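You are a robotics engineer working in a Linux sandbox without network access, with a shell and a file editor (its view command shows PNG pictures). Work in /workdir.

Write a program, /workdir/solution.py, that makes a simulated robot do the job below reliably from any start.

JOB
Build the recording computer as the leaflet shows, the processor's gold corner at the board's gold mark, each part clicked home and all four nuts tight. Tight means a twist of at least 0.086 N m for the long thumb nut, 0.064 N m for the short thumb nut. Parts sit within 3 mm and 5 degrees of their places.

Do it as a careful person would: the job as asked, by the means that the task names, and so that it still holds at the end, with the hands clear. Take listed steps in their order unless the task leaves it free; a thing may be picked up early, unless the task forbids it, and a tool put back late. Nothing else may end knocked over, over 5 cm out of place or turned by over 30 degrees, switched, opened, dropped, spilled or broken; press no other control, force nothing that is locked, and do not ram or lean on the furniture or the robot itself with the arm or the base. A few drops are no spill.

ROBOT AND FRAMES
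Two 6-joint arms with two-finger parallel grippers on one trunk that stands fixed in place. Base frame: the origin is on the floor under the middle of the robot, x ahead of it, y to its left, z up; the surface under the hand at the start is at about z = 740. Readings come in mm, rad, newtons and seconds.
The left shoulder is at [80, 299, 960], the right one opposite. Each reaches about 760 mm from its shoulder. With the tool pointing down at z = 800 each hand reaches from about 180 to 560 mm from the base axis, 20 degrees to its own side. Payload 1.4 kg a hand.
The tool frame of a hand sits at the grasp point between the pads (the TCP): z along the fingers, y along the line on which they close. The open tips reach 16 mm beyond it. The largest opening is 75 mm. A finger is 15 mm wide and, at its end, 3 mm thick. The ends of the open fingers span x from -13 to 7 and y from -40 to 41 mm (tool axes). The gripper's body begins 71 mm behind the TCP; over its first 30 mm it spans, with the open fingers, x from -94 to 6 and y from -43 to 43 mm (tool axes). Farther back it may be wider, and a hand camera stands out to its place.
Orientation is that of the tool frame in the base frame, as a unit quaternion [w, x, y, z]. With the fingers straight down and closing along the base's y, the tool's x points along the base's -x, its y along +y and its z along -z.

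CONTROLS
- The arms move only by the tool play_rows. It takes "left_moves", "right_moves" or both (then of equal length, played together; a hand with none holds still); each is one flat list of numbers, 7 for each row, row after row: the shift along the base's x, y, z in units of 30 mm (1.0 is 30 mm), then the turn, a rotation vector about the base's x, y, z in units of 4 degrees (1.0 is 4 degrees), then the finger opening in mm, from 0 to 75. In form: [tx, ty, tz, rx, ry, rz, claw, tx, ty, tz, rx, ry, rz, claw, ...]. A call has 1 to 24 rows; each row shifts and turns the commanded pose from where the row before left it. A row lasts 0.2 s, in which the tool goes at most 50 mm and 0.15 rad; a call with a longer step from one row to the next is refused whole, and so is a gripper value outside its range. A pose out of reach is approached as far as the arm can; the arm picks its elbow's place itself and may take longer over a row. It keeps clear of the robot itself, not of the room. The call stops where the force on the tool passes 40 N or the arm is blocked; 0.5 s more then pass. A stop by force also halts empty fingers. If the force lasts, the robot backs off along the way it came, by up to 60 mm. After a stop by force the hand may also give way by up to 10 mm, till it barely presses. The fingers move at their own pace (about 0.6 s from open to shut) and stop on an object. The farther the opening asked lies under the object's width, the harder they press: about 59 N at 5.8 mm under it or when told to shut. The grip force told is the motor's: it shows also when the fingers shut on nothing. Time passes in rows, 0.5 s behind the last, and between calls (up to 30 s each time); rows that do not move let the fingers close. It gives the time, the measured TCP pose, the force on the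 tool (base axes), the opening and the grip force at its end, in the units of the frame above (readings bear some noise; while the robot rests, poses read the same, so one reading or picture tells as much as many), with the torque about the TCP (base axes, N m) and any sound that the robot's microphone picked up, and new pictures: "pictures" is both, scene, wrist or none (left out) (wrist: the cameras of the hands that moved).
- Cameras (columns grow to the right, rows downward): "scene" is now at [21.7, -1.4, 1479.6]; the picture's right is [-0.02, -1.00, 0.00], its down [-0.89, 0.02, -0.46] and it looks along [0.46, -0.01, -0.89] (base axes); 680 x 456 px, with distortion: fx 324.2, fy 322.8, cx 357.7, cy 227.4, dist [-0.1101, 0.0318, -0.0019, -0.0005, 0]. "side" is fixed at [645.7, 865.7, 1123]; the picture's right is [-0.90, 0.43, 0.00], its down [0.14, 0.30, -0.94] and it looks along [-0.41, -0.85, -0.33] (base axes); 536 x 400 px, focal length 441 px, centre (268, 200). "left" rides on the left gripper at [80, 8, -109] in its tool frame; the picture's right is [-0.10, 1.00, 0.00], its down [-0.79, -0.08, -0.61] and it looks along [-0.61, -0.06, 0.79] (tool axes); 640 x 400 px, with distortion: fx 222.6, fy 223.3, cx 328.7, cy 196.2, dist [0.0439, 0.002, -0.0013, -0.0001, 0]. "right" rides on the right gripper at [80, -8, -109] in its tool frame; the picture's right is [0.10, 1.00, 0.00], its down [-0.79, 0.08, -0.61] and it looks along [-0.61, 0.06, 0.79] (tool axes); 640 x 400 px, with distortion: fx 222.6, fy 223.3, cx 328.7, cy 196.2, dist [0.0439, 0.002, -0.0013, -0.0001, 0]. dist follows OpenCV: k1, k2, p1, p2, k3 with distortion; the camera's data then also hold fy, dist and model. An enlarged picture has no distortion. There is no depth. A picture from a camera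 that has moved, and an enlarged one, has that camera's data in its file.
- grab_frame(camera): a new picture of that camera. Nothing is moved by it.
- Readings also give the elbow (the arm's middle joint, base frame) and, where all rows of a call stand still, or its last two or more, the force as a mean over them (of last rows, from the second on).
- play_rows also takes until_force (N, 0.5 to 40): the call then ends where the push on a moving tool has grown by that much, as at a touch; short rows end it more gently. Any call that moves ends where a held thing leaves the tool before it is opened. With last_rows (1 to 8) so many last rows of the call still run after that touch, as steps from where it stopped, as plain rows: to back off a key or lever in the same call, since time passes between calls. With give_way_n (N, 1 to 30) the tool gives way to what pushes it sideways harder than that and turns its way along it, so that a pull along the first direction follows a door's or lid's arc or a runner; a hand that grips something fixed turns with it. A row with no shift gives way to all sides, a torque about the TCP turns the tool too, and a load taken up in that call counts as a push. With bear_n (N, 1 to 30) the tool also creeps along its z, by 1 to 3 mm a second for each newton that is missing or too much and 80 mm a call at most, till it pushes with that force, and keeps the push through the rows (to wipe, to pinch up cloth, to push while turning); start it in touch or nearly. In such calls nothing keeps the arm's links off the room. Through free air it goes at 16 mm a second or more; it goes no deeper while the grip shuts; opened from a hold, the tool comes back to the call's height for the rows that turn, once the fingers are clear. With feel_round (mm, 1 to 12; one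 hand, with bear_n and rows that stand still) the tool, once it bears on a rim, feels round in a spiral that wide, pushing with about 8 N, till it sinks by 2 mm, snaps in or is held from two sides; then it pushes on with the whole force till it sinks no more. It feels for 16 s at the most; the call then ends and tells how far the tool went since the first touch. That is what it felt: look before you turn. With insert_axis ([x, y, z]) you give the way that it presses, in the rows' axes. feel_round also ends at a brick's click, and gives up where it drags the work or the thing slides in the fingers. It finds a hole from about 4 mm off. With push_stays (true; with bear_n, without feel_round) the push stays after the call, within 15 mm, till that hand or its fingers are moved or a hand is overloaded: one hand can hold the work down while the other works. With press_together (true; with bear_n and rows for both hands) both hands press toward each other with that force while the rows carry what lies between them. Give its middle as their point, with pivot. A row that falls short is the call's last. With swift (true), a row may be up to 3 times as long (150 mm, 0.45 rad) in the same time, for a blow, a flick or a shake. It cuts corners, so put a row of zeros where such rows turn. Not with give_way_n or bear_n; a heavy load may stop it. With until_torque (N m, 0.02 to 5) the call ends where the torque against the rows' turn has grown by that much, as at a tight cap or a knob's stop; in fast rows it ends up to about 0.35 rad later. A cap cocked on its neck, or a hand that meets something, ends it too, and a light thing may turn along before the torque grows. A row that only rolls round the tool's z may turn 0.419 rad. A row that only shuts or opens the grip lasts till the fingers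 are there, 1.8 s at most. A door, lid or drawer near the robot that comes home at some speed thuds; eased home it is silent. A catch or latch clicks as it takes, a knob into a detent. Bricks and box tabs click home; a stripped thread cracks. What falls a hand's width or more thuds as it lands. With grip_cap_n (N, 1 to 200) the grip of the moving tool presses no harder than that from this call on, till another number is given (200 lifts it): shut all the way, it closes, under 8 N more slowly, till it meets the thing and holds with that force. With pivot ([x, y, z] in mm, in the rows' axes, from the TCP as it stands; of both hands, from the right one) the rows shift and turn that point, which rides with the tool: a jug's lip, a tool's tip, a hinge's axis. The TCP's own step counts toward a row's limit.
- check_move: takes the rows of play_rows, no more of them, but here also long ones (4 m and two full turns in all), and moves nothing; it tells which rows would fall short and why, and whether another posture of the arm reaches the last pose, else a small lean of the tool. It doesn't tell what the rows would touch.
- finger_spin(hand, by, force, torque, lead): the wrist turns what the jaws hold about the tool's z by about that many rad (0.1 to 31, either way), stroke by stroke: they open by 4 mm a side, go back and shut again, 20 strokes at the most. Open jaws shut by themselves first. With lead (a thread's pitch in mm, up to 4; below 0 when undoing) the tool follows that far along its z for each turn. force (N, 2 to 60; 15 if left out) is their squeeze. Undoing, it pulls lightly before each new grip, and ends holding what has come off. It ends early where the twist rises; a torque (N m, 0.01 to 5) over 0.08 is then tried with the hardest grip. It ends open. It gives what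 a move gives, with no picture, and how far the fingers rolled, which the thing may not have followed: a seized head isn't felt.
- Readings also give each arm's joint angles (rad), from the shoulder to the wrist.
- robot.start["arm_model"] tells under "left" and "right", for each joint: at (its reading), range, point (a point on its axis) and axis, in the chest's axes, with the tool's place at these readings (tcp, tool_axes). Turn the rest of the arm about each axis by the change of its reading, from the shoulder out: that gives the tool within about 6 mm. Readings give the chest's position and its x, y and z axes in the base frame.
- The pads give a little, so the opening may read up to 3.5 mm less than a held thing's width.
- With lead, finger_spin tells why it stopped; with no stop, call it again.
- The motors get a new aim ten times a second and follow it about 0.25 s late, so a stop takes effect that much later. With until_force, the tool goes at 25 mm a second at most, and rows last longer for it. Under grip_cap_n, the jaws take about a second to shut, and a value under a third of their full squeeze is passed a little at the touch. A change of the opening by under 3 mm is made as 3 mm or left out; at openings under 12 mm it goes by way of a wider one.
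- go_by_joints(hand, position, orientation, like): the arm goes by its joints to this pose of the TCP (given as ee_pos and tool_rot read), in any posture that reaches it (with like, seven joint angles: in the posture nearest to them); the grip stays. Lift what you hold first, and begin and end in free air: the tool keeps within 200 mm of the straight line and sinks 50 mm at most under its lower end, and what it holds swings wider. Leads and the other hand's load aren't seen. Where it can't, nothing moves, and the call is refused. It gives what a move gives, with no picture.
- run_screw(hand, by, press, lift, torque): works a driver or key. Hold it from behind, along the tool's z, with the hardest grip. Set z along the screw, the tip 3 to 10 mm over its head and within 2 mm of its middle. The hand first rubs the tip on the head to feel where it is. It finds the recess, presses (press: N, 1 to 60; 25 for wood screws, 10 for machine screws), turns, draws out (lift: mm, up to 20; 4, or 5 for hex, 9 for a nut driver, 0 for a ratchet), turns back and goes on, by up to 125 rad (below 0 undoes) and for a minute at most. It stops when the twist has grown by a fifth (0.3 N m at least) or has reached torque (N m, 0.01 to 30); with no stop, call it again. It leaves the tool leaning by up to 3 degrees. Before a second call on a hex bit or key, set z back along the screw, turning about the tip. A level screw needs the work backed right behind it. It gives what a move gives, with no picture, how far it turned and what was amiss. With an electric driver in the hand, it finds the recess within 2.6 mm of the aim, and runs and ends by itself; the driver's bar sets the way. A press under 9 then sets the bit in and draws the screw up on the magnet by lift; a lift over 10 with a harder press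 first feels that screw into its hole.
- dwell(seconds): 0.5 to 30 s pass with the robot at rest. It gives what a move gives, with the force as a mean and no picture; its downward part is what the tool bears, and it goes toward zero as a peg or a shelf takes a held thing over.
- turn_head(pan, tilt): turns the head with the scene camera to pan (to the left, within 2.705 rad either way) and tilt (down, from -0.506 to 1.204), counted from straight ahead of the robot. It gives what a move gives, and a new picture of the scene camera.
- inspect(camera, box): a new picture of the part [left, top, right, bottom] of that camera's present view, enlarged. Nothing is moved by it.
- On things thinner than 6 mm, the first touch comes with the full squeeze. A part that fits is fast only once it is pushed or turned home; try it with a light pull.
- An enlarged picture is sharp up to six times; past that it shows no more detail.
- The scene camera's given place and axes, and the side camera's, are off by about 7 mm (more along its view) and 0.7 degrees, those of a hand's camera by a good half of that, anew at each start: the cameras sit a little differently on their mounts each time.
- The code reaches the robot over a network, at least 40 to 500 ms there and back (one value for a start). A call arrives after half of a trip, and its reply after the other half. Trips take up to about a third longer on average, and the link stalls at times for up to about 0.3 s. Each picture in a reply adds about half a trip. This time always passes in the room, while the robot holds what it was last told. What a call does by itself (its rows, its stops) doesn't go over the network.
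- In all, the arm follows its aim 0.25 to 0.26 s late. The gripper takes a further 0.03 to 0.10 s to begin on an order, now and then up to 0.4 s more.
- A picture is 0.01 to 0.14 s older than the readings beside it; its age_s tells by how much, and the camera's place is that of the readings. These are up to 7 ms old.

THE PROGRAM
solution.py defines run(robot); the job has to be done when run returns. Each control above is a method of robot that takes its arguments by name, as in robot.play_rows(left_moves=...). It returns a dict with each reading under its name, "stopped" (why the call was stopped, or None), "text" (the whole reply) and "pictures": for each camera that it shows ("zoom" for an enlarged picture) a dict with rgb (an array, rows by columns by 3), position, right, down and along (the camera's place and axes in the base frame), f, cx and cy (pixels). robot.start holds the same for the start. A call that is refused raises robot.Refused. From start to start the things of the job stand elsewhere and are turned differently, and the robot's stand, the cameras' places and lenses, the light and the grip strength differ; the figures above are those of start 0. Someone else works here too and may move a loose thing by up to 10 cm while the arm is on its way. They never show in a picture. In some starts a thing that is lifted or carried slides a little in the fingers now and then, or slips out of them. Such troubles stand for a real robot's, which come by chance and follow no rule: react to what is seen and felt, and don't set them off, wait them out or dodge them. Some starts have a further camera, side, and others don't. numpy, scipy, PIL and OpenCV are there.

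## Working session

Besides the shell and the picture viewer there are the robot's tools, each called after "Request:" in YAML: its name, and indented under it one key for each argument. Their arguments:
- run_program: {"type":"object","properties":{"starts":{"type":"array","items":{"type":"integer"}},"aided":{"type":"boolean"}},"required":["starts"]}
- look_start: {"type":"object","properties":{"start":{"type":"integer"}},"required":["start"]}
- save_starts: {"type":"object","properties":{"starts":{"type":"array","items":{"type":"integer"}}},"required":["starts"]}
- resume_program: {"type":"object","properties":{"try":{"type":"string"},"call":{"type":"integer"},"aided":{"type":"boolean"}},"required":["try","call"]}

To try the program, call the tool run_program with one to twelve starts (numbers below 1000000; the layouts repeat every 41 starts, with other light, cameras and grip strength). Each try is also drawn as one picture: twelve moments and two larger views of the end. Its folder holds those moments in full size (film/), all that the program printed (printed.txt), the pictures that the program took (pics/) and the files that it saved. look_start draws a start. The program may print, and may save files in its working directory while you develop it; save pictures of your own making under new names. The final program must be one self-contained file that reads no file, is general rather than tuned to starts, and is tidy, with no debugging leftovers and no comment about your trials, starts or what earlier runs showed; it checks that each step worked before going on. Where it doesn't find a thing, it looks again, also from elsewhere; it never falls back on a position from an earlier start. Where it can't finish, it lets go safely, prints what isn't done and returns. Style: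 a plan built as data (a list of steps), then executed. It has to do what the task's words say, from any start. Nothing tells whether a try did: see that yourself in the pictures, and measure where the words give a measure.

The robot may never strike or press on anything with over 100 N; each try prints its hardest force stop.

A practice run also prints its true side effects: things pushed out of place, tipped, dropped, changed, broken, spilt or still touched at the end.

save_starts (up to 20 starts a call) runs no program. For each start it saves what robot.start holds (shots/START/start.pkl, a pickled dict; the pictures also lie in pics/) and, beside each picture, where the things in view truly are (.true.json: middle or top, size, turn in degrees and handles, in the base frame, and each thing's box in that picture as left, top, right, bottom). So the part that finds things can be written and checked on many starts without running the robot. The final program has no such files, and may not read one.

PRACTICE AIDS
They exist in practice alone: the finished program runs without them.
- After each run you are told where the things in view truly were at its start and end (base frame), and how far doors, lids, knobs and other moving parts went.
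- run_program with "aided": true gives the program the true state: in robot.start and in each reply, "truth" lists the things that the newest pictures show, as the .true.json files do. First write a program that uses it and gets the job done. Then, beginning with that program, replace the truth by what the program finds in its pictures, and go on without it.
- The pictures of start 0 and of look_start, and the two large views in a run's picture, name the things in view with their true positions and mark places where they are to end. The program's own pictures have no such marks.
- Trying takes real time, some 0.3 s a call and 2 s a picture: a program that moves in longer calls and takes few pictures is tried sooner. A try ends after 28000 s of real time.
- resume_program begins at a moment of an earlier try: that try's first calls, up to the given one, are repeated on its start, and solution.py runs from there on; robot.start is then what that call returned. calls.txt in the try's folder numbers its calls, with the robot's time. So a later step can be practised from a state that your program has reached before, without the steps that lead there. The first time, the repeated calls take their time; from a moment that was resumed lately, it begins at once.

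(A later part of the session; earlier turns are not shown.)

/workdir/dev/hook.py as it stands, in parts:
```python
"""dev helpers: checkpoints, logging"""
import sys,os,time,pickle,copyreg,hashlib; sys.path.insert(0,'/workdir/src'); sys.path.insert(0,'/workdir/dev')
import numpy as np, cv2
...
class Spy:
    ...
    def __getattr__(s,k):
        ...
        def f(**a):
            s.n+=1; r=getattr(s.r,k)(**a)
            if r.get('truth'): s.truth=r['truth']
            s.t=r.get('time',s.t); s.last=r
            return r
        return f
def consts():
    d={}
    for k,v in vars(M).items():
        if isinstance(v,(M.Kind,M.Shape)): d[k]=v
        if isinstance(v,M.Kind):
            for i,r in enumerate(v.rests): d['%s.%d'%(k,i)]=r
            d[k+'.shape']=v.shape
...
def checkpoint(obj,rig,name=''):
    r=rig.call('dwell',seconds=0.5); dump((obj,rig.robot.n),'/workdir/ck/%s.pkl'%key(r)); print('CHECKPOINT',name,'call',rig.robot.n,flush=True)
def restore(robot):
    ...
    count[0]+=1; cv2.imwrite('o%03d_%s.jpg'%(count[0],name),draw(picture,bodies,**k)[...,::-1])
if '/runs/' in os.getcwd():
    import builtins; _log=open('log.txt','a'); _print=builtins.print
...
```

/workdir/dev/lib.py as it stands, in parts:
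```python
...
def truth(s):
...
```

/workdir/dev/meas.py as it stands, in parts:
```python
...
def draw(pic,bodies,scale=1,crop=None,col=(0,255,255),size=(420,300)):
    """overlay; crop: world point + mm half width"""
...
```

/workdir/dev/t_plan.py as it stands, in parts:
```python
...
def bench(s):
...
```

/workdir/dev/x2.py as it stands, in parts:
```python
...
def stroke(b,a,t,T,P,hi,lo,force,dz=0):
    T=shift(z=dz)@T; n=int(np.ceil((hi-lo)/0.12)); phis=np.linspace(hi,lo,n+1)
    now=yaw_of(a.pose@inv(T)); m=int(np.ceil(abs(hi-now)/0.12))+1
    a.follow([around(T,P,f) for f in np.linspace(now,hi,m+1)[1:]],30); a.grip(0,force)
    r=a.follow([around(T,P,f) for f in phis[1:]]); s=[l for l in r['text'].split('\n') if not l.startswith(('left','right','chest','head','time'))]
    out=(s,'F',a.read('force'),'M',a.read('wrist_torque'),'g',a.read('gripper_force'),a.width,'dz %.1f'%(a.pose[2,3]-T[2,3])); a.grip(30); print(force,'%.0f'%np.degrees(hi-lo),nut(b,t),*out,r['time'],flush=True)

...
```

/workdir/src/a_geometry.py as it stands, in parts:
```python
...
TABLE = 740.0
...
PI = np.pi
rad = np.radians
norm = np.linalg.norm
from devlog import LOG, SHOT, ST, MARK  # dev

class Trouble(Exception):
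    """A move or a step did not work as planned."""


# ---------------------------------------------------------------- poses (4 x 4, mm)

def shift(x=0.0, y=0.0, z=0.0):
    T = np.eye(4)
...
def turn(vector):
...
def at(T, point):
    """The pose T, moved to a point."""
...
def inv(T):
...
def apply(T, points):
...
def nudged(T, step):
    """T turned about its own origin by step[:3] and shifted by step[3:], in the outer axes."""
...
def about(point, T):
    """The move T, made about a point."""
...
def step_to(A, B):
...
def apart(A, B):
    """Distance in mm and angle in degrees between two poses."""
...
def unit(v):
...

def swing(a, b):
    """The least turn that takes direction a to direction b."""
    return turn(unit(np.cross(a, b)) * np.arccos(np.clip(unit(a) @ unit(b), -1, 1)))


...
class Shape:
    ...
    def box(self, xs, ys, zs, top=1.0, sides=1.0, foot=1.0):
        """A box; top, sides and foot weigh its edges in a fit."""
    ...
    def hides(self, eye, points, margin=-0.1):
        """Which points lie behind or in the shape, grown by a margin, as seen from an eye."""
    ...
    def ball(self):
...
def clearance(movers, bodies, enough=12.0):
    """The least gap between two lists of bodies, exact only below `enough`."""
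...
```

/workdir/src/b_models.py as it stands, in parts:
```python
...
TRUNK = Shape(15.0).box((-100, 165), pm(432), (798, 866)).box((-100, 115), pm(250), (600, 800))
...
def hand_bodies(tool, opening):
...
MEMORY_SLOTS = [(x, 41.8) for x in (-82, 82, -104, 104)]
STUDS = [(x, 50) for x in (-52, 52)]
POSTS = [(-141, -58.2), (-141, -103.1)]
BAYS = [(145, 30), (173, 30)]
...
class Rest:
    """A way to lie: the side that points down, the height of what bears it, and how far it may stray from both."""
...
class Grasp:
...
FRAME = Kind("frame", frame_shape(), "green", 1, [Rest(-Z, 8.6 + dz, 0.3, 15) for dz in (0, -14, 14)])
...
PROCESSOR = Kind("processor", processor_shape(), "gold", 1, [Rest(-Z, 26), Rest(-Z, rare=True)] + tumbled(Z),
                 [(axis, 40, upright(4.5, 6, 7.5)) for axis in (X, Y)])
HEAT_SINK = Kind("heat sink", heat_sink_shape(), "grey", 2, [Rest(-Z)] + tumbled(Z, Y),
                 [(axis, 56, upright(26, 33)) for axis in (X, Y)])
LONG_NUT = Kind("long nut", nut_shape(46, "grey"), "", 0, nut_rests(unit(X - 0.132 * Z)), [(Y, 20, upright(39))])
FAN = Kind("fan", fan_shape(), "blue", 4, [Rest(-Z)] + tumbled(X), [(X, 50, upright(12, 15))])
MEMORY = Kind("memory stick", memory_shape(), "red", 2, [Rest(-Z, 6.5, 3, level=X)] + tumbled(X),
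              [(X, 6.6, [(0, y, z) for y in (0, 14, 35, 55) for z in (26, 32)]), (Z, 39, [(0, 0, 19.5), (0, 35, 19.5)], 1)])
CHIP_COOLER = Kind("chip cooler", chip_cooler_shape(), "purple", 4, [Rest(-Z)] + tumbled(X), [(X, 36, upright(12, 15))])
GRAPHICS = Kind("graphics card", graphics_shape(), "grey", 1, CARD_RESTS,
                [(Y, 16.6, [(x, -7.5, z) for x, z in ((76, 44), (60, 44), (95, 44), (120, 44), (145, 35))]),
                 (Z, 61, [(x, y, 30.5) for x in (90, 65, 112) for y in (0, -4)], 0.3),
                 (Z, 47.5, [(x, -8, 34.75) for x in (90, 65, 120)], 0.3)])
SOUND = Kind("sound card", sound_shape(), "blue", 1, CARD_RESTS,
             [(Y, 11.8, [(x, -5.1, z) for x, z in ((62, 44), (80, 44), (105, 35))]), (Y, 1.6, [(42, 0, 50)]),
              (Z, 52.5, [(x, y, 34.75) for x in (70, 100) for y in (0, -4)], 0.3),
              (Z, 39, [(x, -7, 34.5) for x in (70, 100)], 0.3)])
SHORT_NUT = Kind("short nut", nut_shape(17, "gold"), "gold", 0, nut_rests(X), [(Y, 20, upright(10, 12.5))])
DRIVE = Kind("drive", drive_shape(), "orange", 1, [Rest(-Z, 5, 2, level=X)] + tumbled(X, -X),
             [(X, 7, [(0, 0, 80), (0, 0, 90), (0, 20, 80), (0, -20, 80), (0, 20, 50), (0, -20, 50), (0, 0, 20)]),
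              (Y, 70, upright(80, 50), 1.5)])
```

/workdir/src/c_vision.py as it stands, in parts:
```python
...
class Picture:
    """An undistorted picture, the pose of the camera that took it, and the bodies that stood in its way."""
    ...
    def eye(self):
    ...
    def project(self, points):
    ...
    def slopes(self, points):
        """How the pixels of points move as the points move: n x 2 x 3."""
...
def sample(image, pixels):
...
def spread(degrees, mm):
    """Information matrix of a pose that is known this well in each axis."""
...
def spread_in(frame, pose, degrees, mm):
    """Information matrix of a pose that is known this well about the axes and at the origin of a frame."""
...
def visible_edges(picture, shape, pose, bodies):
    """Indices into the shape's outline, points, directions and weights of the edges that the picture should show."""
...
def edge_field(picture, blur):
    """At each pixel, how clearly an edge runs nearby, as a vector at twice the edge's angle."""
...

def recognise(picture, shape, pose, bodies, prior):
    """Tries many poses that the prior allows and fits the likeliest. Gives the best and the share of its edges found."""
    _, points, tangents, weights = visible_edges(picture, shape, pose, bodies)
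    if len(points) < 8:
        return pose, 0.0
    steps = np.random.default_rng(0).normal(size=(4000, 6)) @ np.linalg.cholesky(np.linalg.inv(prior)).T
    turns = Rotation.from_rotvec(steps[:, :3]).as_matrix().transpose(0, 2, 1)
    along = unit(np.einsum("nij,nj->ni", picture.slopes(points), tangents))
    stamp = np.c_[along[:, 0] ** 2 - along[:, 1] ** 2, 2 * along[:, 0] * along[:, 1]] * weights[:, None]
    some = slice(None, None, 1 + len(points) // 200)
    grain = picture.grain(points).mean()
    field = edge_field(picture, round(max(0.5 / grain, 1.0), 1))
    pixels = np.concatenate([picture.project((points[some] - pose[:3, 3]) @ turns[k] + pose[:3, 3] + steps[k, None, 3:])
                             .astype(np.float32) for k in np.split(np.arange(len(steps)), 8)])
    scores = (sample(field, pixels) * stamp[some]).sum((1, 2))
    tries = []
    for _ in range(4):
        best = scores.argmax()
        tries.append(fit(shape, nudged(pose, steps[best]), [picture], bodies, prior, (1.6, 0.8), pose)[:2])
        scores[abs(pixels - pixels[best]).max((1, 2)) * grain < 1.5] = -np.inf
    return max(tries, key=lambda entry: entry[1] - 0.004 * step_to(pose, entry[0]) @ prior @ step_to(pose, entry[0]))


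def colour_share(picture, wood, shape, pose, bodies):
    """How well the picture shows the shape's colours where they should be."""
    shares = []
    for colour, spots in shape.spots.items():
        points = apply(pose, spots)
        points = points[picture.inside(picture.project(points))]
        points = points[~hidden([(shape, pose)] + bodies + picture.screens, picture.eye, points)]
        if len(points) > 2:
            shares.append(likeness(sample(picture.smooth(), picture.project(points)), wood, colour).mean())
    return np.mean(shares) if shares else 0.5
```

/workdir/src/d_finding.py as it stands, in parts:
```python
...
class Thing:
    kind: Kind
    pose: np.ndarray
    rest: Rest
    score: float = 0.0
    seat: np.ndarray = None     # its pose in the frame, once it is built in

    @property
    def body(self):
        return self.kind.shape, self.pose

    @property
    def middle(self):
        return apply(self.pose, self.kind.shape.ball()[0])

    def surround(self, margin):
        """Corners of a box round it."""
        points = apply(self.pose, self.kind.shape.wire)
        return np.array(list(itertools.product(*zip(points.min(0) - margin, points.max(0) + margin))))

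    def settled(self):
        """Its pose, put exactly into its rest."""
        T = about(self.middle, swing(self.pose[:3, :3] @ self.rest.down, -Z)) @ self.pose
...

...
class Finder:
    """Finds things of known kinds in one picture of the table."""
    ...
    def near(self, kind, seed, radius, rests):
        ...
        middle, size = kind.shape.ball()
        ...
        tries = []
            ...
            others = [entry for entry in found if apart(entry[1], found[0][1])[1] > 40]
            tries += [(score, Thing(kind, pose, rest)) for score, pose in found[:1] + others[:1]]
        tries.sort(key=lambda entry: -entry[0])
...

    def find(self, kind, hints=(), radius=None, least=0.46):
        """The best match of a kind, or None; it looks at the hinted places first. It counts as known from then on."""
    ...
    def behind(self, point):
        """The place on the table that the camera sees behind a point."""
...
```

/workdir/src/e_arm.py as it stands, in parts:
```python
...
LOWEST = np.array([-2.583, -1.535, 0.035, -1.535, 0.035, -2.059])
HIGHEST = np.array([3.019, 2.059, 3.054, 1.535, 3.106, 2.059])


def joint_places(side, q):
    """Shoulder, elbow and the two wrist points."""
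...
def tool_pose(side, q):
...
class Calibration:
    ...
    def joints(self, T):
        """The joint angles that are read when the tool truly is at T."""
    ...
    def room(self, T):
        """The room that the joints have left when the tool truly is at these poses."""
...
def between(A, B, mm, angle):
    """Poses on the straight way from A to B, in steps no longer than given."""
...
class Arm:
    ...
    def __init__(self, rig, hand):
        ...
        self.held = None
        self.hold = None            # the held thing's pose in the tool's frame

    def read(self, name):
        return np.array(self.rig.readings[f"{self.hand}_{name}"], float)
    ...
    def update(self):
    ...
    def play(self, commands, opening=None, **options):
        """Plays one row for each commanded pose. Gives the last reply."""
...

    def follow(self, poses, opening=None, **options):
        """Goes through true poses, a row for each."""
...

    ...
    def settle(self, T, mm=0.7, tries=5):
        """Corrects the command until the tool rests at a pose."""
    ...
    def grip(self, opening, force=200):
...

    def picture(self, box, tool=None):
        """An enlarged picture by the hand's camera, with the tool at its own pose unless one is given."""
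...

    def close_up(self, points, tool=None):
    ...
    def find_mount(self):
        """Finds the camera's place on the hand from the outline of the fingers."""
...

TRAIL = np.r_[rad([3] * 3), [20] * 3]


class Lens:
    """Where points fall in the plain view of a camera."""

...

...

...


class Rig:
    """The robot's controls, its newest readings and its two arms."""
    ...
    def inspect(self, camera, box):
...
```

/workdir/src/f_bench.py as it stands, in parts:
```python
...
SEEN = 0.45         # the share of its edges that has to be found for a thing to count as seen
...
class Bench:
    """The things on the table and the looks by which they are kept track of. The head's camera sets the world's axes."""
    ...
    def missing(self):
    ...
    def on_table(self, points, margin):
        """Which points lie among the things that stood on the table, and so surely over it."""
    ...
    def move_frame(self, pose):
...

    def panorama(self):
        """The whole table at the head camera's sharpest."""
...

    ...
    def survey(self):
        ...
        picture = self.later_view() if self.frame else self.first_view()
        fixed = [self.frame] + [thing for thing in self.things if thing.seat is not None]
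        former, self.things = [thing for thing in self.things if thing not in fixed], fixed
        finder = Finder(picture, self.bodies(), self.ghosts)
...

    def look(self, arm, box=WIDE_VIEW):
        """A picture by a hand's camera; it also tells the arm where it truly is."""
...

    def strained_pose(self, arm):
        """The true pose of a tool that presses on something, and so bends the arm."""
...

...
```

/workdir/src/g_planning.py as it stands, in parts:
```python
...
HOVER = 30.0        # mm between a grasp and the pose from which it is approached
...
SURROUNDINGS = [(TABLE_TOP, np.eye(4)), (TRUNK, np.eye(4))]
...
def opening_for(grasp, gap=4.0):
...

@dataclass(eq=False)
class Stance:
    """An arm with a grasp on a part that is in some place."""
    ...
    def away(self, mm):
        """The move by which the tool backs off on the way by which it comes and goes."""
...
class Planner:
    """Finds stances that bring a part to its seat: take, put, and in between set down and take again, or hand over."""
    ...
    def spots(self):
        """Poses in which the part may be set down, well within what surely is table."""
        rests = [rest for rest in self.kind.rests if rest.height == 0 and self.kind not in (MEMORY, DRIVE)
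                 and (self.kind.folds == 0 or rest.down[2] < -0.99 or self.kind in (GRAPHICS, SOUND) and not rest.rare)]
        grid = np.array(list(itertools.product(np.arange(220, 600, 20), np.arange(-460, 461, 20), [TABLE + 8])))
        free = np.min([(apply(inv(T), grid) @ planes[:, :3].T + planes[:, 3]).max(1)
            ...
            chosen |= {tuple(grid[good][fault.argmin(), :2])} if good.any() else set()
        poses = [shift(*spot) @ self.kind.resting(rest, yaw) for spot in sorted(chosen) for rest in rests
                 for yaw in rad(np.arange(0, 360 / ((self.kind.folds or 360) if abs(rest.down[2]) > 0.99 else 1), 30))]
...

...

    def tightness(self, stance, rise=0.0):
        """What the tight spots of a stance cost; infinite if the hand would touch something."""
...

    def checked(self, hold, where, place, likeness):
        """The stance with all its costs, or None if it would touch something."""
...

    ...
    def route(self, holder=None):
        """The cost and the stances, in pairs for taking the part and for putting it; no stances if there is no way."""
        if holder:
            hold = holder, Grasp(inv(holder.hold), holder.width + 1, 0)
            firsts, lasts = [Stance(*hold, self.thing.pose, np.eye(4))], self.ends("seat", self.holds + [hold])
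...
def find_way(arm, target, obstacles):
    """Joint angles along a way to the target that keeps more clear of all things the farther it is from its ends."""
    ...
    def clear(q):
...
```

```bash
cd /workdir && python - <<'E'
def sub(f,a,b):
    s=open(f).read(); assert s.count(a)==1,(f,a,s.count(a)); open(f,'w').write(s.replace(a,b))
def cut(f,a,b,new):
    s=open(f).read(); i=s.index(a); j=s.index(b,i) if b else len(s); open(f,'w').write(s[:i]+new+s[j:])
sub('src/a_geometry.py','''    """A move or a step did not work as planned."""
''','''    """A move or a step did not work as planned."""


class Astray(Trouble):
    """Something is not where it was taken to be."""
''')
sub('src/a_geometry.py','''def swing(a, b):''','''def downward(yaw, tilt=0.0, point=(0, 0, 0)):
    """A tool that points down, tipped forward by a tilt."""
    return at(turn(Z * yaw) @ turn(Y * (PI - tilt)), point)


def swing(a, b):''')
cut('src/c_vision.py','def recognise(','def colour_share','''def recognise(pictures, shape, pose, bodies, prior):
    """Tries many poses that the prior allows and fits the likeliest. Gives the best and the share of its edges found."""
    steps = np.random.default_rng(0).normal(size=(4000, 6)) @ np.linalg.cholesky(np.linalg.inv(prior)).T
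    turns = Rotation.from_rotvec(steps[:, :3]).as_matrix().transpose(0, 2, 1)
    scores, tracks = np.zeros(len(steps)), []
    for picture in pictures:
        _, points, tangents, weights = visible_edges(picture, shape, pose, bodies)
        if len(points) < 8:
            continue
        along = unit(np.einsum("nij,nj->ni", picture.slopes(points), tangents))
        stamp = np.c_[along[:, 0] ** 2 - along[:, 1] ** 2, 2 * along[:, 0] * along[:, 1]] * weights[:, None]
        skip = 1 + len(points) // 160
        grain = picture.grain(points).mean()
        field = edge_field(picture, round(max(0.5 / grain, 1.0), 1))
        pixels = np.concatenate([picture.project((points[::skip] - pose[:3, 3]) @ turns[k] + pose[:3, 3] + steps[k, None, 3:])
                                 .astype(np.float32) for k in np.split(np.arange(len(steps)), 8)])
        scores += skip * (sample(field, pixels) * stamp[::skip]).sum((1, 2))
        tracks.append(pixels[:, ::4] * np.float32(grain))
    if not tracks:
        return pose, 0.0
    tries, tracks = [], np.concatenate(tracks, 1)
    for _ in range(4):
        best = scores.argmax()
        tries.append(fit(shape, nudged(pose, steps[best]), pictures, bodies, prior, (1.6, 0.8), pose)[:2])
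        scores[abs(tracks - tracks[best]).max((1, 2)) < 1.5] = -np.inf
    return max(tries, key=lambda entry: entry[1] - 0.004 * step_to(pose, entry[0]) @ prior @ step_to(pose, entry[0]))


''')
sub('src/d_finding.py','''    seat: np.ndarray = None     # its pose in the frame, once it is built in
''','''    eye: np.ndarray = None      # from where it was last seen
    seat: np.ndarray = None     # its pose in the frame, once it is built in
''')
sub('src/d_finding.py','Thing(kind, pose, rest)) for score','Thing(kind, pose, rest, eye=self.picture.eye)) for score')
sub('src/d_finding.py','''    def surround(self, margin):
        """Corners of a box round it."""
        points = apply(self.pose, self.kind.shape.wire)
''','''    def surround(self, margin, pose=None):
        """Corners of a box round it."""
        points = apply(self.pose if pose is None else pose, self.kind.shape.wire)
''')
f='src/e_arm.py'
sub(f,'''HIGHEST = np.array([3.019, 2.059, 3.054, 1.535, 3.106, 2.059])
''','''HIGHEST = np.array([3.019, 2.059, 3.054, 1.535, 3.106, 2.059])
GIVE = rad([0.14, 0.14, 0.27, 3.7, 3.7, 3.7])       # how far a joint yields to 1 N m
TRAIL = np.r_[rad([3] * 3), [20] * 3]               # the most that a command is corrected
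''')
sub(f,'''TRAIL = np.r_[rad([3] * 3), [20] * 3]


class Lens''','class Lens')
sub(f,'''        self.hold = None            # the held thing's pose in the tool's frame
''','''        self.hold = None            # the held thing's pose in the tool's frame
        self.grasped = None         # the hold as it was taken, how far (mm) that may be off, and the opening then
''')
cut(f,'    def follow(','    def settle','''    def command_for(self, T, force):
        """The command under which the tool truly is at a pose while its fingertips push with a force."""
        q = self.calibration.joints(T)
        if np.any(force):
            tips = np.array([apply(tool_pose(self.side, q + step), 12 * Z) for step in 1e-3 * np.eye(7, 6)])
            q = q + GIVE * ((tips[:6] - tips[6]) @ force)
        return nudged(tool_pose(self.side, q), self.trail)

    def follow(self, poses, opening=None, force=0, **options):
        """Goes through true poses, a row for each."""
        return self.play([self.command_for(T, force) for T in poses], opening, **options)

    def go(self, T, pace=12.0, opening=None, **options):
        """Goes straight to a pose at so many mm a row."""
        return self.follow(between(self.pose, T, pace, pace / 250), opening, **options)

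''')
sub(f,'''    def picture(self, box, tool=None):''','''    def has_hold(self):
        """Whether the held thing is still between the pads."""
        return abs(self.width - self.grasped[2]) < max(1.5, 0.1 * self.grasped[2]) and self.width > 0.2 * self.grasped[2]

    def picture(self, box, tool=None):''')
f='src/f_bench.py'
sub(f,'''    def panorama(self):''','''    def holder(self):
        return next((arm for arm in self.rig.arms if arm.held), None)

    def head_view(self, points):
        """An enlarged picture of these points by the head's camera."""
        shot = self.rig.inspect("scene", self.rig.lenses["scene"].box(apply(inv(self.head), points), 2))
        screens = [body for arm in self.rig.arms for body in arm.bodies(arm.pose, arm.width)] + [(TRUNK, np.eye(4))]
        return Picture(shot["rgb"], shot["f"], (shot["cx"], shot["cy"]), self.head, screens)

    def follow_frame(self):
        """Makes sure that the frame lies where it did, or follows it if it has slid."""
        frame = self.frame
        pose, share, _ = fit(FRAME.shape, frame.pose, [self.head_view(frame.surround(0))], self.bodies(frame),
                             spread((0.01, 0.01, 2), (5, 5, 0.02)), (6, 3, 1.5, 1))
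        LOG("  frame %.2f" % share, ST(frame.pose, pose))
        if share < 0.6 * SEEN:
            raise Astray("the frame has moved")
        if np.dot(apart(pose, frame.pose), (1, 2.5)) > 0.7:
            self.move_frame(pose)

    def panorama(self):''')
sub(f,'''        fixed = [self.frame] + [thing for thing in self.things if thing.seat is not None]
''','''        fixed = [thing for thing in self.things[1:] if thing.seat is not None or any(arm.held is thing for arm in self.rig.arms)
                 or thing.kind in self.kinds and TRUNK.hides(picture.eye, thing.middle[None])[0]]
        fixed = [self.frame] + fixed
''')
sub(f,'''former, self.things = [thing for thing in self.things if thing not in fixed], fixed''','''former, self.things = [thing for thing in self.things if thing not in fixed], list(fixed)''')
cut(f,'    def strained_pose',None,'''    def sight(self, arm, thing, mm):
        """Fits a resting thing, known to about so many mm, to a close-up; True if it is there."""
        picture = arm.close_up(thing.surround(2 * mm + 4))
        rests = [rest for rest in thing.kind.rests if thing.kind.folds == 0 and (rest.down == thing.rest.down).all()]
        tries = []
        for rest in rests if thing.rest in rests else [thing.rest]:
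            way = thing.middle - thing.eye
            other = Thing(thing.kind, shift(*way * (rest.height - thing.rest.height) / way[2]) @ thing.pose, rest)
            prior = other.slack(np.degrees(mm / thing.kind.shape.ball()[1]), mm)
            guess = other.settled() if rest.mm < 2 else other.pose
            pose, share = recognise([picture], thing.kind.shape, guess, self.bodies(thing), prior)
            tries.append((share - 0.04 * apart(guess, pose)[0] / mm, share, pose, rest))
        _, share, pose, rest = max(tries, key=lambda entry: entry[0])
        LOG("  sight", thing.kind.name, [(round(t[0], 2), round(t[1], 2)) for t in tries], rest.height, ST(thing.pose, pose))
        SHOT(picture, [(thing.kind.shape, pose)], "sight")
        if share > SEEN:
            thing.pose, thing.rest, thing.eye = pose, rest, picture.eye
        return share > SEEN

    def sight_held(self, arm, giver, guess, mm):
        """The pose of the thing in the giver's hand, as the other arm sees it."""
        thing = giver.held
        picture = arm.close_up(thing.surround(2 * mm + 4, guess))
        picture.screens += hand_bodies(guess @ inv(giver.hold), giver.width)
        pose, share = recognise([picture], thing.kind.shape, guess, [], spread_in(arm.pose @ shift(z=30), guess, 0.4 * mm, mm))
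        LOG("  sight held %.2f" % share, ST(guess, pose))
        SHOT(picture, [(thing.kind.shape, pose)], "air")
        if share < SEEN:
            raise Trouble(f"the {thing.kind.name} is not to be made out in the other hand")
        return pose

    def seek(self, picture, thing):
        """Looks for a thing round its last place; it is struck off if it is not found."""
        finder = Finder(picture, self.bodies(thing))
        found = finder.find(thing.kind, [finder.behind(thing.middle)], 45) or finder.find(thing.kind, least=0.55)
        LOG("  seek", thing.kind.name, found and (round(found.score, 2), ST(thing.pose, found.pose)))
        SHOT(picture, [(found or thing).body], "seek")
        if not found:
            self.ghosts.append(thing.body)
        self.things.remove(thing)
        self.things += [found] if found else []
        return found

    def check_hold(self, arm, pictures):
        """Fits the held thing to pictures, as it was taken or as it may have slipped."""
        thing, tool = arm.held, arm.pose
        shape, others = thing.kind.shape, self.bodies(thing)
        taken, doubt, width = arm.grasped
        guess = tool @ taken

        def slack(degrees, mm):
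            return spread_in(tool @ shift(z=10), guess, (0.4, degrees, 0.4), (mm, 0.25, mm))

        pose, share, _ = fit(shape, thing.pose, pictures, others, slack(0.7 * doubt, doubt), (1.2, 0.7), guess)
        slipped, better = recognise(pictures, shape, guess, others, slack(4, 3))
        if better < 1.2 * SEEN:
            slipped, better = max((slipped, better), recognise(pictures, shape, guess, others, slack(12, 7)), key=lambda entry: entry[1])
        LOG("  hold %.2f %.2f" % (share, better), ST(taken, inv(tool) @ pose), ST(taken, inv(tool) @ slipped), "SLIP" if better > share + 0.08 else "")
        if better > share + 0.08:
            pose, share, arm.grasped = slipped, better, (inv(tool) @ slipped, 1.0, width)
        arm.hold = inv(tool) @ pose
        arm.update()
        for picture in pictures: SHOT(picture, [thing.body, self.frame.body], "hold")  # dev
        if share < 0.7 * SEEN:
            raise Trouble(f"the {thing.kind.name} is not to be made out in the hand")

    def views(self, arm, points):
        """Close-ups of a spot on the frame by the hand and the head, and the frame's pose as that hand sees it."""
        wide, close, head = self.look(arm), arm.close_up(points), self.head_view(points)
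        pose, share, _ = fit(FRAME.shape, self.frame.pose, [wide, close], self.bodies(self.frame),
                             spread((0.1, 0.1, 0.5), (1, 1, 0.3)), (2, 1, 0.6))
        LOG("  views %.2f" % share, ST(self.frame.pose, pose))
        if share < 0.6 * SEEN:
            raise Astray("the frame has moved")
        head.pose = pose @ inv(self.frame.pose) @ self.head
        return [close, head], pose

    def measure(self, arm, thing, seat, degrees, mm):
        """The pose, relative to its seat, of a part that has been let go on the frame; None if it is not there."""
        pictures, frame = self.views(arm, thing.surround(10))
        guess = frame @ inv(self.frame.pose) @ thing.pose
        pose, share = recognise(pictures, thing.kind.shape, guess, self.bodies(thing), spread(degrees, mm))
        LOG("  measure %.2f" % share, ST(frame @ seat, pose))
        for picture in pictures: SHOT(picture, [(thing.kind.shape, pose)], "measure")  # dev
        return inv(frame @ seat) @ pose if share > 0.8 * SEEN else None
''')
f='src/g_planning.py'
cut(f,'        grid = np.array(list(itertools.product(np.arange(220','        poses = [shift(*spot)','')
sub(f,'for spot in sorted(chosen) for rest in rests','for spot in free_spots(self.bench, self.thing) for rest in rests')
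sub(f,'''Poses in which the part may be set down, well within what surely is table.''','Poses in which the part may be set down.')
sub(f,'''@dataclass(eq=False)
class Stance:''','''def free_spots(bench, thing):
    """Places with room for a thing, well within what surely is table."""
    grid = np.array(list(itertools.product(np.arange(220, 600, 20), np.arange(-460, 461, 20), [TABLE + 8])))
    free = np.min([(apply(inv(T), grid) @ planes[:, :3].T + planes[:, 3]).max(1)
                   for shape, T in bench.bodies(thing) for planes, _, _ in shape.solids], 0)
    good = bench.on_table(grid, 10) & (free > thing.kind.shape.ball()[1] + 18)
    chosen = set()
    for aim in ((330, -330), (330, 330), (260, 0), (300, -150), (300, 150), (420, -250), (420, 250), (430, -400)):
        fault = norm(grid[good, :2] - aim, axis=1) - 2 * np.minimum(free[good], 90)
        chosen |= {tuple(grid[good][fault.argmin(), :2])} if good.any() else set()
    return sorted(chosen)


def viewpoint(bench, point):
    """An arm and a pose from which its camera sees a point from close by; None if there is none."""
    options = [(arm, downward(yaw, tilt, point) @ shift(50, 0, -back), tilt + back / 400) for arm in bench.rig.arms
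               for yaw in rad(np.arange(0, 360, 30)) for tilt in (0, 0.35, 0.7) for back in (125, 175)]
    options = [(fault - 3 * min(arm.calibration.room(T), 0.3), arm, T) for arm, T, fault in options if arm.calibration.room(T) > 0.08]
    obstacles = bench.bodies() + SURROUNDINGS
    return next(((arm, T) for _, arm, T in sorted(options, key=lambda option: option[0])
                 if clearance(arm.bodies(T, 75), obstacles, 25) > 20
                 and not TRUNK.hides((T @ arm.mount)[:3, 3], np.array([point - 25 * X]))[0]), None)


@dataclass(eq=False)
class Stance:''')
sub(f,"hold = holder, Grasp(inv(holder.hold), holder.width + 1, 0)","hold = holder, Grasp(inv(holder.hold), holder.grasped[2] + 1, 0)")
E
cat > src/h_skills.py <<'E'
from g_planning import *

CALIBRATION_VIEWS = [(0.5, 0, (330, 330, 950)), (-0.5, 0.3, (420, 400, 930)), (1.2, 0, (360, 200, 930)), (0.5, 0, (330, 330, 950))]
SEARCH_SPOTS = [(175, y) for y in (-330, -150, -500, 330, 500, 100)] + list(itertools.product((380, 590), (-400, 400, 0)))
PITCH = 0.7         # mm that a nut sinks in a turn
FIRM = 27.0         # N with which a part is pushed home


# ---------------------------------------------------------------- what the hands can do

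class Worker:
    """Moves, takes, seats and tightens, and checks each of these."""

    def __init__(self, robot, kinds):
        self.rig = Rig(robot)
        self.bench = Bench(self.rig, kinds)
        self.spoiled = []           # arms and tool poses with which something went wrong in the present step
        self.attempt = None         # the arm and tool pose that are being tried

    # moving

    @staticmethod
    def parking(arm):
        return downward(-0.3 * arm.side, 0, (200, -560 * arm.side, 1000))

    def other(self, arm):
        return self.rig.arms[arm is self.rig.arms[0]]

    def check(self, arm, reply, target=None):
        """Makes sure that a move has kept the held thing and has arrived."""
        if arm.held and not arm.has_hold():
            raise Astray(f"the {arm.held.kind.name} has left the hand")
        if target is not None and (reply["stopped"] or np.dot(apart(arm.pose, target), (1, 3)) > 18):
            raise Trouble(f"the {arm.hand} arm did not get there: {reply['stopped']}")

    def move(self, arm, target, pace=8.0, mm=None):
        """A short, straight move; it ends within so many mm if these are given."""
        self.check(arm, arm.go(target, pace), target)
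        if mm:
            arm.settle(target, mm)

    def travel(self, arm, target, opening=None, alone=True):
        """Goes to a pose on a way clear of all things; the other arm makes room first."""
        other = self.other(arm)
        if alone and not other.held:
            self.park(other)
        arm.command, arm.trail = arm.reading, np.zeros(6)
        arm.opening = arm.opening if opening is None else opening
        way = find_way(arm, target, self.bench.bodies(arm.held) + other.bodies(other.pose))
        LOG(" travel", arm.hand, len(way), target[:3, 3], "tilt %.0f" % np.degrees(np.arccos(np.clip(-target[2, 2], -1, 1))))
        self.check(arm, arm.play([tool_pose(arm.side, q) for q in way]), target)

    def park(self, arm):
        if apart(arm.pose, self.parking(arm))[0] > 45:
            self.travel(arm, self.parking(arm), alone=False)

    # looking

    def prepare(self):
        """Clears the head's view, surveys the table and teaches each arm where it truly is."""
        for arm in self.rig.arms:
            arm.go(self.parking(arm), 36)
        self.bench.survey()
        for arm in self.rig.arms:
            for count, (yaw, tilt, (x, y, z)) in enumerate(CALIBRATION_VIEWS):
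                self.travel(arm, downward(yaw * arm.side, tilt, (x, -y * arm.side, z)))
                if not count:
                    arm.find_mount()
                self.bench.look(arm)
        self.search()

    def survey(self):
        for arm in self.rig.arms:
            self.park(arm)
        self.bench.survey()

    def view(self, point):
        """Takes a hand's camera to a point. Gives the arm and its picture."""
        found = viewpoint(self.bench, np.array(point, float))
        if not found:
            return None, None
        self.travel(*found, 75)
        return found[0], self.bench.look(found[0])

    def search(self):
        """Looks with the hands' cameras for the parts that the head has not found."""
        for spot in SEARCH_SPOTS:
            picture = self.bench.missing() and self.view((*spot, TABLE))[1]
            if picture:
                self.bench.things += Finder(picture, self.bench.bodies(), self.bench.ghosts).parts(self.bench.missing())
                SHOT(picture, self.bench.bodies(), "search")

    def sight(self, arm, thing, mm):
        """Finds a resting thing precisely with a hand's camera, and gives its pose."""
        picture = self.bench.look(arm)
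        if not self.bench.sight(arm, thing, mm):
            found = self.bench.seek(picture, thing)
            trouble = Trouble if found and norm(found.middle - thing.middle) < 15 else Astray
            raise trouble(f"the {thing.kind.name} is not as it was seen")
        return thing.pose

    # taking and putting

    def take(self, thing, stance, grasp, planner):
        """Takes a thing, from its rest or from the other hand, with the tool at a pose in the thing's frame."""
        arm, giver, pose = stance.arm, self.bench.holder(), thing.pose
        self.attempt = arm, stance.tool
        self.travel(arm, stance.away(1.5 * HOVER if giver else HOVER) @ pose @ grasp, opening_for(stance.grasp, 6 if giver else 4))
        for mm, doubt in ((14, 5), (0, 1.5)):
            pose = self.bench.sight_held(arm, giver, pose, doubt) if giver else self.sight(arm, thing, doubt)
            actual = Stance(arm, stance.grasp, pose, grasp @ inv(stance.grasp.pose))
            if not giver and (arm.calibration.room(actual.tool) < 0 or np.isinf(planner.tightness(actual, least=-1))):
                raise Trouble(f"the {thing.kind.name} needs another grasp")
            self.move(arm, stance.away(mm) @ actual.tool, 6, 0.7 + mm / 20)
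        arm.grip(0)
        LOG(" grip", arm.hand, arm.width, stance.grasp.width, "F", arm.read("force"), ST(pose @ grasp, arm.pose))
        if not -3.8 < arm.width - stance.grasp.width < 1.5:
            self.let_go(arm, opening_for(stance.grasp), stance.away(HOVER))
            raise Astray(f"the {thing.kind.name} was not caught")
        centred = shift(z=-12) @ inv(grasp)
        arm.hold = shift(z=12) @ nudged(centred, step_to(centred, shift(z=-12) @ inv(arm.pose) @ pose) * (0, 1, 0, 1, 0, 1))
        arm.held, arm.grasped = thing, (arm.hold, 1.0 if giver or thing.rest.mm > 2 else 0.15, arm.width)
        if giver:
            self.let_go(giver, min(giver.width + 12, 75), shift(*-1.5 * HOVER * giver.pose[:3, 2]))
            self.park(giver)
        else:
            self.move(arm, stance.away(HOVER) @ arm.pose)
        self.check(arm, None)
        self.bench.check_hold(arm, [arm.close_up(thing.surround(8))])

    def let_go(self, arm, opening, retreat):
        """Opens the fingers and makes a move away."""
        arm.held = None
        arm.grip(opening)
        self.move(arm, retreat @ arm.pose)

    def put_down(self, arm, place):
        """Sets the held thing down on the table, turned as in a pose."""
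        thing = arm.held
        place = shift(z=TABLE - apply(place, thing.kind.shape.wire)[:, 2].min()) @ place
        self.attempt = arm, place @ inv(arm.hold)
        self.travel(arm, shift(z=HOVER) @ place @ inv(arm.hold))
        self.bench.look(arm)
        self.bench.check_hold(arm, [arm.close_up(thing.surround(8))])
        self.move(arm, shift(z=4) @ place @ inv(arm.hold), 8, 1.0)
        self.check(arm, arm.go(shift(z=-0.5) @ place @ inv(arm.hold), 1.5, until_force=12))
        self.let_go(arm, min(arm.width + 9, 75), shift(z=HOVER))
        thing.eye = thing.middle + Z
        thing.rest = min((rest for rest in thing.kind.rests if rest.height == 0), key=lambda rest: place[2, :3] @ rest.down,
                         default=thing.rest)
        thing.pose = thing.settled()

    def lay_aside(self, arm):
        """Puts the held thing down wherever that can be done."""
        thing = arm.held
        obstacles = self.bench.bodies(thing) + SURROUNDINGS
        for tilt, yaw, spot in itertools.product((0, 0.3, 0.6), (0, 0.8, -0.8), free_spots(self.bench, thing)):
            place = downward(yaw, tilt, (*spot, 0)) @ arm.hold
            place = shift(z=TABLE - apply(place, thing.kind.shape.wire)[:, 2].min()) @ place
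            tool = place @ inv(arm.hold)
            if arm.calibration.room(tool) > 0.1 and clearance(arm.bodies(tool, 75), obstacles, 1) > 0:
                return self.put_down(arm, place)
        raise Trouble(f"there is no room for the {thing.kind.name}")

    def choose(self, step):
        """The part for a step, its planner and the stances by which it gets to its seat."""
        holder, seat = self.bench.holder(), self.bench.frame.pose @ step.seat
        things = [holder.held] if holder else [t for t in self.bench.things if t.kind is step.kind and t.seat is None]
        if not things:
            self.search()
            raise (Astray if step.kind in self.bench.missing() else Trouble)(f"no {step.kind.name} was in sight")
        best = np.inf, None
        for thing in sorted(things, key=lambda thing: norm(thing.middle - seat[:3, 3])):
            planner = Planner(self.bench, thing, seat, step.rise, self.spoiled)
            cost, stances = planner.route(holder) if best[0] > 2.5 else (np.inf, None)
            best = (cost, (thing, planner, stances)) if cost < best[0] else best
        LOG("route %.1f" % best[0], best[1] and [s.arm.hand[0] + "a" * s.in_air + "%.0f" % np.degrees(np.arccos(np.clip(-s.tool[2, 2], -1, 1))) for s in best[1][2]])
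        if best[1]:
            return best[1]
        if holder:
            self.lay_aside(holder)
        else:
            arm, _ = self.view(things[0].middle)
            if arm:
                self.sight(arm, things[0], 5)
        raise Trouble(f"the {step.kind.name} cannot be brought to its place as it lies")

    def fetch(self, step):
        """Gets the part for a step into the hand that will seat it. Gives that arm and the part's pose in the frame."""
        thing, planner, stances = self.choose(step)
        frame, planned = self.bench.frame.pose, thing.pose
        for take, put in zip(stances[::2], stances[1::2]):
            grasp = inv(planned) @ take.tool
            if take.arm.held is not thing:
                self.take(thing, take, grasp, planner)
            planned = put.tool @ inv(grasp)
            self.attempt = put.arm, put.tool
            if put is stances[-1]:
                return put.arm, inv(frame) @ planned
            if put.in_air:
                self.travel(put.arm, planned @ inv(put.arm.hold))
            else:
                self.put_down(put.arm, planned)
                thing.pose = planned = put.place
                thing.rest = min((rest for rest in thing.kind.rests if rest.height == 0), key=lambda rest: planned[2, :3] @ rest.down)

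    # seating

    def align(self, arm, seat, rise):
        """Brings the held part just over its seat. Gives the seat's pose as that arm sees it."""
        thing = arm.held
        foot = thing.kind.shape.wire
        self.bench.follow_frame()
        self.travel(arm, shift(z=rise + HOVER) @ self.bench.frame.pose @ seat @ inv(arm.hold))
        for count, height in enumerate((rise + 9,) + 4 * (rise + 2,)):
            pictures, frame = self.bench.views(arm, np.vstack([thing.surround(6), thing.surround(2, self.bench.frame.pose @ seat)]))
            self.bench.check_hold(arm, pictures)
            target = shift(z=height) @ frame @ seat
            miss = norm((apply(thing.pose, foot) - apply(target, foot)) * (1, 1, 0.4), axis=1).max()
            LOG("  miss %.2f" % miss, ST(target, thing.pose))
            if count > 1 and miss < 0.6:
                break
            if arm.calibration.room(target @ inv(arm.hold)) < 0:
                raise Trouble(f"the {thing.kind.name} has turned in the hand")
            self.move(arm, target @ inv(arm.hold), 6, 0.45)
        return frame @ seat

    def lower(self, arm, goal, step):
        """Lowers the held part into its seat, feeling round where it meets a rim; True if it got down."""
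        level = goal @ inv(arm.hold)
        for radius in (step.play, 1.6, 2.8):
            if radius == step.play:
                self.check(arm, arm.go(level, 2, until_force=12))
            if radius:
                rim = shift(z=max(arm.pose[2, 3] - level[2, 3], 0)) @ level
                spiral = [radius * min(k / 12, 1, (24 - k) / 4) * np.array([np.cos(0.8 * k), np.sin(0.8 * k)]) for k in range(1, 25)]
                self.check(arm, arm.follow([shift(*offset) @ rim for offset in spiral], force=-5 * Z))
                self.check(arm, arm.go(level, 2, until_force=12))
            height = arm.pose[2, 3] - level[2, 3]
            LOG(" lower", radius, "h %.1f" % height, "F", arm.read("force"), ST(level, arm.pose), self.rig.sounds)
            if height < (3.5 if step.clicks else 1.5):
                return True
        return False

    def press(self, arm, goal, most):
        """Pushes the held part straight down ever harder, till it clicks or so many newtons bear on it."""
        level, force = goal @ inv(arm.hold), np.zeros(3)
        level = shift(z=max(arm.pose[2, 3] - level[2, 3] - 1, 0)) @ level
        for _ in range(16):
            felt, clicked = arm.read("force"), "snap" in self.rig.sounds
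            force += np.r_[0.5 * (felt - np.clip(felt, -3, 3))[:2], -3.5]
            reply = arm.follow([level], force=force)
            LOG("  press", force, arm.read("force"), ST(goal @ inv(arm.hold), arm.pose), self.rig.sounds, reply["stopped"])
            if clicked or reply["stopped"] or min(felt[2], arm.read("force")[2]) > most:
                break
        level = shift(z=0.5) @ goal @ inv(arm.hold) if "snap" in self.rig.sounds else level
        self.check(arm, arm.play([arm.command_for(level, force * share * (not reply["stopped"])) for share in (0.7, 0.4, 0.15, 0)]))

    def fit(self, step):
        """Fetches a part and seats it; a nut is only put on its stud."""
        arm, seat = self.fetch(step)
        thing, rested = arm.held, shift(z=step.thread)
        for tries in range(3):
            goal = rested @ self.align(arm, seat, step.rise)
            self.rig.sounds = ""
            down = self.lower(arm, goal, step)
            if down and not step.thread:
                self.press(arm, goal, FIRM if step.clicks else 0.6 * FIRM)
            if "snap" in self.rig.sounds or down and not step.clicks:
                break
            self.move(arm, shift(z=step.rise + 12) @ goal @ inv(arm.hold), 4)
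            arm.grasped = arm.hold, 1.0, arm.grasped[2]
        else:
            raise Trouble(f"the {thing.kind.name} does not go home")
        self.let_go(arm, min(arm.grasped[2] + 8, 75), shift(z=HOVER))
        thing.seat, thing.pose = rested @ seat, self.bench.frame.pose @ rested @ seat
        self.bench.follow_frame()
        self.confirm(arm, thing, step)

    def confirm(self, arm, thing, step):
        """Checks by eye that a part that has been let go sits in its seat; if not, it counts as loose again."""
        off = self.bench.measure(arm, thing, thing.seat, 1.5, 1.5)
        if off is None:
            self.bench.things.remove(thing)
            raise Astray(f"the {thing.kind.name} is not in its seat")
        lean = np.degrees(np.arccos(min(off[2, 2], 1)))
        if norm(off[:2, 3]) > 2 + step.clicks or abs(off[2, 3]) > (3 if step.clicks or step.thread else 1.3) or lean > 4:
            thing.pose, thing.seat, thing.eye = thing.pose @ off, None, thing.middle + Z
            thing.rest = Rest(-Z, thing.pose[2, 3] - TABLE, 2, 2.5)
            raise Trouble(f"the {thing.kind.name} sits askew")

    # screwing

    def stroke(self, arm, poses, axis, squeeze):
        """Turns a nut once through the poses and comes back with open fingers. Gives the twist at the end in N m."""
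        arm.grip(0, squeeze)
        if not 15 < arm.width < 21.5:
            self.let_go(arm, 28, shift(z=HOVER))
            raise Astray("the nut is not between the fingers")
        self.check(arm, arm.follow(poses[1:]), poses[-1])
        twist = arm.read("wrist_torque")[2] + np.cross(arm.pose[:3, 3] - axis, arm.read("force"))[2] / 1000
        LOG("  stroke %.2f" % twist, "F", arm.read("force"), arm.width, ST(poses[-1], arm.pose), self.rig.sounds)
        arm.grip(28)
        self.check(arm, arm.follow(poses[-2::-1]), poses[0])
        return twist

    def tighten(self, step):
        """Screws a nut down till the fingers slip on it, and checks that it has sunk onto its seat."""
        nut = next((thing for thing in self.bench.things if thing.kind is step.kind and thing.seat is not None
                    and apart(thing.seat, step.seat)[0] < 12), None)
        if not nut:
            self.fit(step)
            return self.tighten(step)
        self.bench.follow_frame()
        frame, seat = self.bench.frame.pose, step.seat
        found = Planner(self.bench, nut, frame @ seat, 0, self.spoiled).stroke()
        if not found:
            raise Trouble("there is no room to turn the nut")
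        (stance, span), height = found, nut.seat[2, 3] - seat[2, 3]
        arm, self.attempt = stance.arm, (stance.arm, stance.tool)
        arc = [inv(frame) @ about((frame @ seat)[:3, 3], turn(Z * -a)) @ stance.tool
               for a in np.linspace(0, span, math.ceil(span / 0.14) + 1)]
        LOG("strokes", arm.hand, round(np.degrees(span)), height)
        for tool in (arc[-1], arc[len(arc) // 2], arc[0]):
            self.travel(arm, shift(z=HOVER) @ frame @ tool, 28)
            self.bench.look(arm)
        for _ in range(3):
            frame = self.bench.views(arm, nut.surround(15))[1]
            self.move(arm, frame @ arc[0], 6, 1.0)
            arm.trail = np.zeros(6)
            turns, twists = 0.0, []
            while turns < max(height, 0) / PITCH + 2.5 and sum(twist > 0.005 * step.squeeze for twist in twists[-3:]) < 2:
                twists.append(self.stroke(arm, [frame @ tool for tool in arc], (frame @ seat)[:3, 3], step.squeeze))
                turns += span / (2 * PI)
            self.move(arm, shift(z=HOVER) @ arm.pose)
            self.bench.follow_frame()
            nut.seat = shift(z=max(height - turns * PITCH, 0) / 2) @ seat
            nut.pose = self.bench.frame.pose @ nut.seat
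            off = self.bench.measure(arm, nut, seat, 0.3, (0.2, 0.2, 2.5))
            if off is None:
                self.bench.things.remove(nut)
                raise Astray("the nut has left its stud")
            height, nut.seat = off[2, 3], shift(z=off[2, 3]) @ seat
            if height < 1.0 and max(twists[-3:]) > 0.005 * step.squeeze:
                return
        raise Trouble("the nut does not get tight")

    # coming back from trouble

    def recover(self, trouble):
        """Brings hands and knowledge into a state from which a step can be tried again."""
        self.spoiled += [self.attempt] if self.attempt else []
        self.attempt = None
        for arm in self.rig.arms:
            if arm.held and not arm.has_hold():
                self.bench.things.remove(arm.held)
                arm.held = None
            if not arm.held and arm.opening == 0:
                arm.grip(arm.width + 10)
        if isinstance(trouble, Astray):
            self.survey()
E
cat > src/i_job.py <<'E'
from h_skills import *


# ---------------------------------------------------------------- the plan

@dataclass(eq=False)
class Step:
    name: str
    skill: callable
    kind: Kind
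    seat: np.ndarray            # the part's final pose in the frame
    rise: float                 # mm over its seat at which it first meets something
    clicks: bool = False
    play: float = 0.0           # mm by which it is always jiggled, as its seat has no lead-in
    thread: float = 0.0         # mm by which it is screwed down
    squeeze: float = 0.0        # N of the grip that turns it; the fingers slip at about 0.007 N m for each


PLAN = [
    Step("seat the processor", Worker.fit, PROCESSOR, shift(0, 50, 31.4), 3, play=1.5),
    Step("seat the heat sink", Worker.fit, HEAT_SINK, shift(0, 50, 36.6), 17),
    *(Step(f"screw on long nut {n}", Worker.tighten, LONG_NUT, shift(x, y, 43.3), 14, thread=4.8, squeeze=30)
      for n, (x, y) in enumerate(STUDS, 1)),
    Step("click in the fan", Worker.fit, FAN, shift(0, 50, 73), 5, True),
    *(Step(f"click in memory stick {n}", Worker.fit, MEMORY, shift(x, y, 26.5), 6, True)
      for n, (x, y) in enumerate(MEMORY_SLOTS, 1)),
    Step("click in the chip cooler", Worker.fit, CHIP_COOLER, shift(82, -82, 26.4), 5, True),
    Step("click in the graphics card", Worker.fit, GRAPHICS, shift(*POSTS[0], 29), 11, True),
    Step("click in the sound card", Worker.fit, SOUND, shift(*POSTS[1], 29), 11, True),
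    *(Step(f"screw on short nut {n}", Worker.tighten, SHORT_NUT, shift(x, y, 92), 10, thread=4.8, squeeze=26)
      for n, (x, y) in enumerate(POSTS, 1)),
    *(Step(f"click in drive {n}", Worker.fit, DRIVE, shift(x, y, 13) @ turn(Z * PI), 20, True)
      for n, (x, y) in enumerate(BAYS, 1)),
]
TRIES = 8


def carry_out(worker, step):
    """Does a step, and tries it again in another way when it goes wrong."""
    worker.spoiled, last = [], None
    for _ in range(TRIES):
        try:
            if last:
                worker.recover(last)
            return step.skill(worker, step)
        except Trouble as trouble:
            LOG("TROUBLE", type(trouble).__name__, trouble)
            last = trouble
    raise last


def withdraw(worker):
    """Puts down what is held and takes the hands clear."""
    for arm in sorted(worker.rig.arms, key=lambda arm: not arm.held):
        try:
            if arm.held and arm.has_hold():
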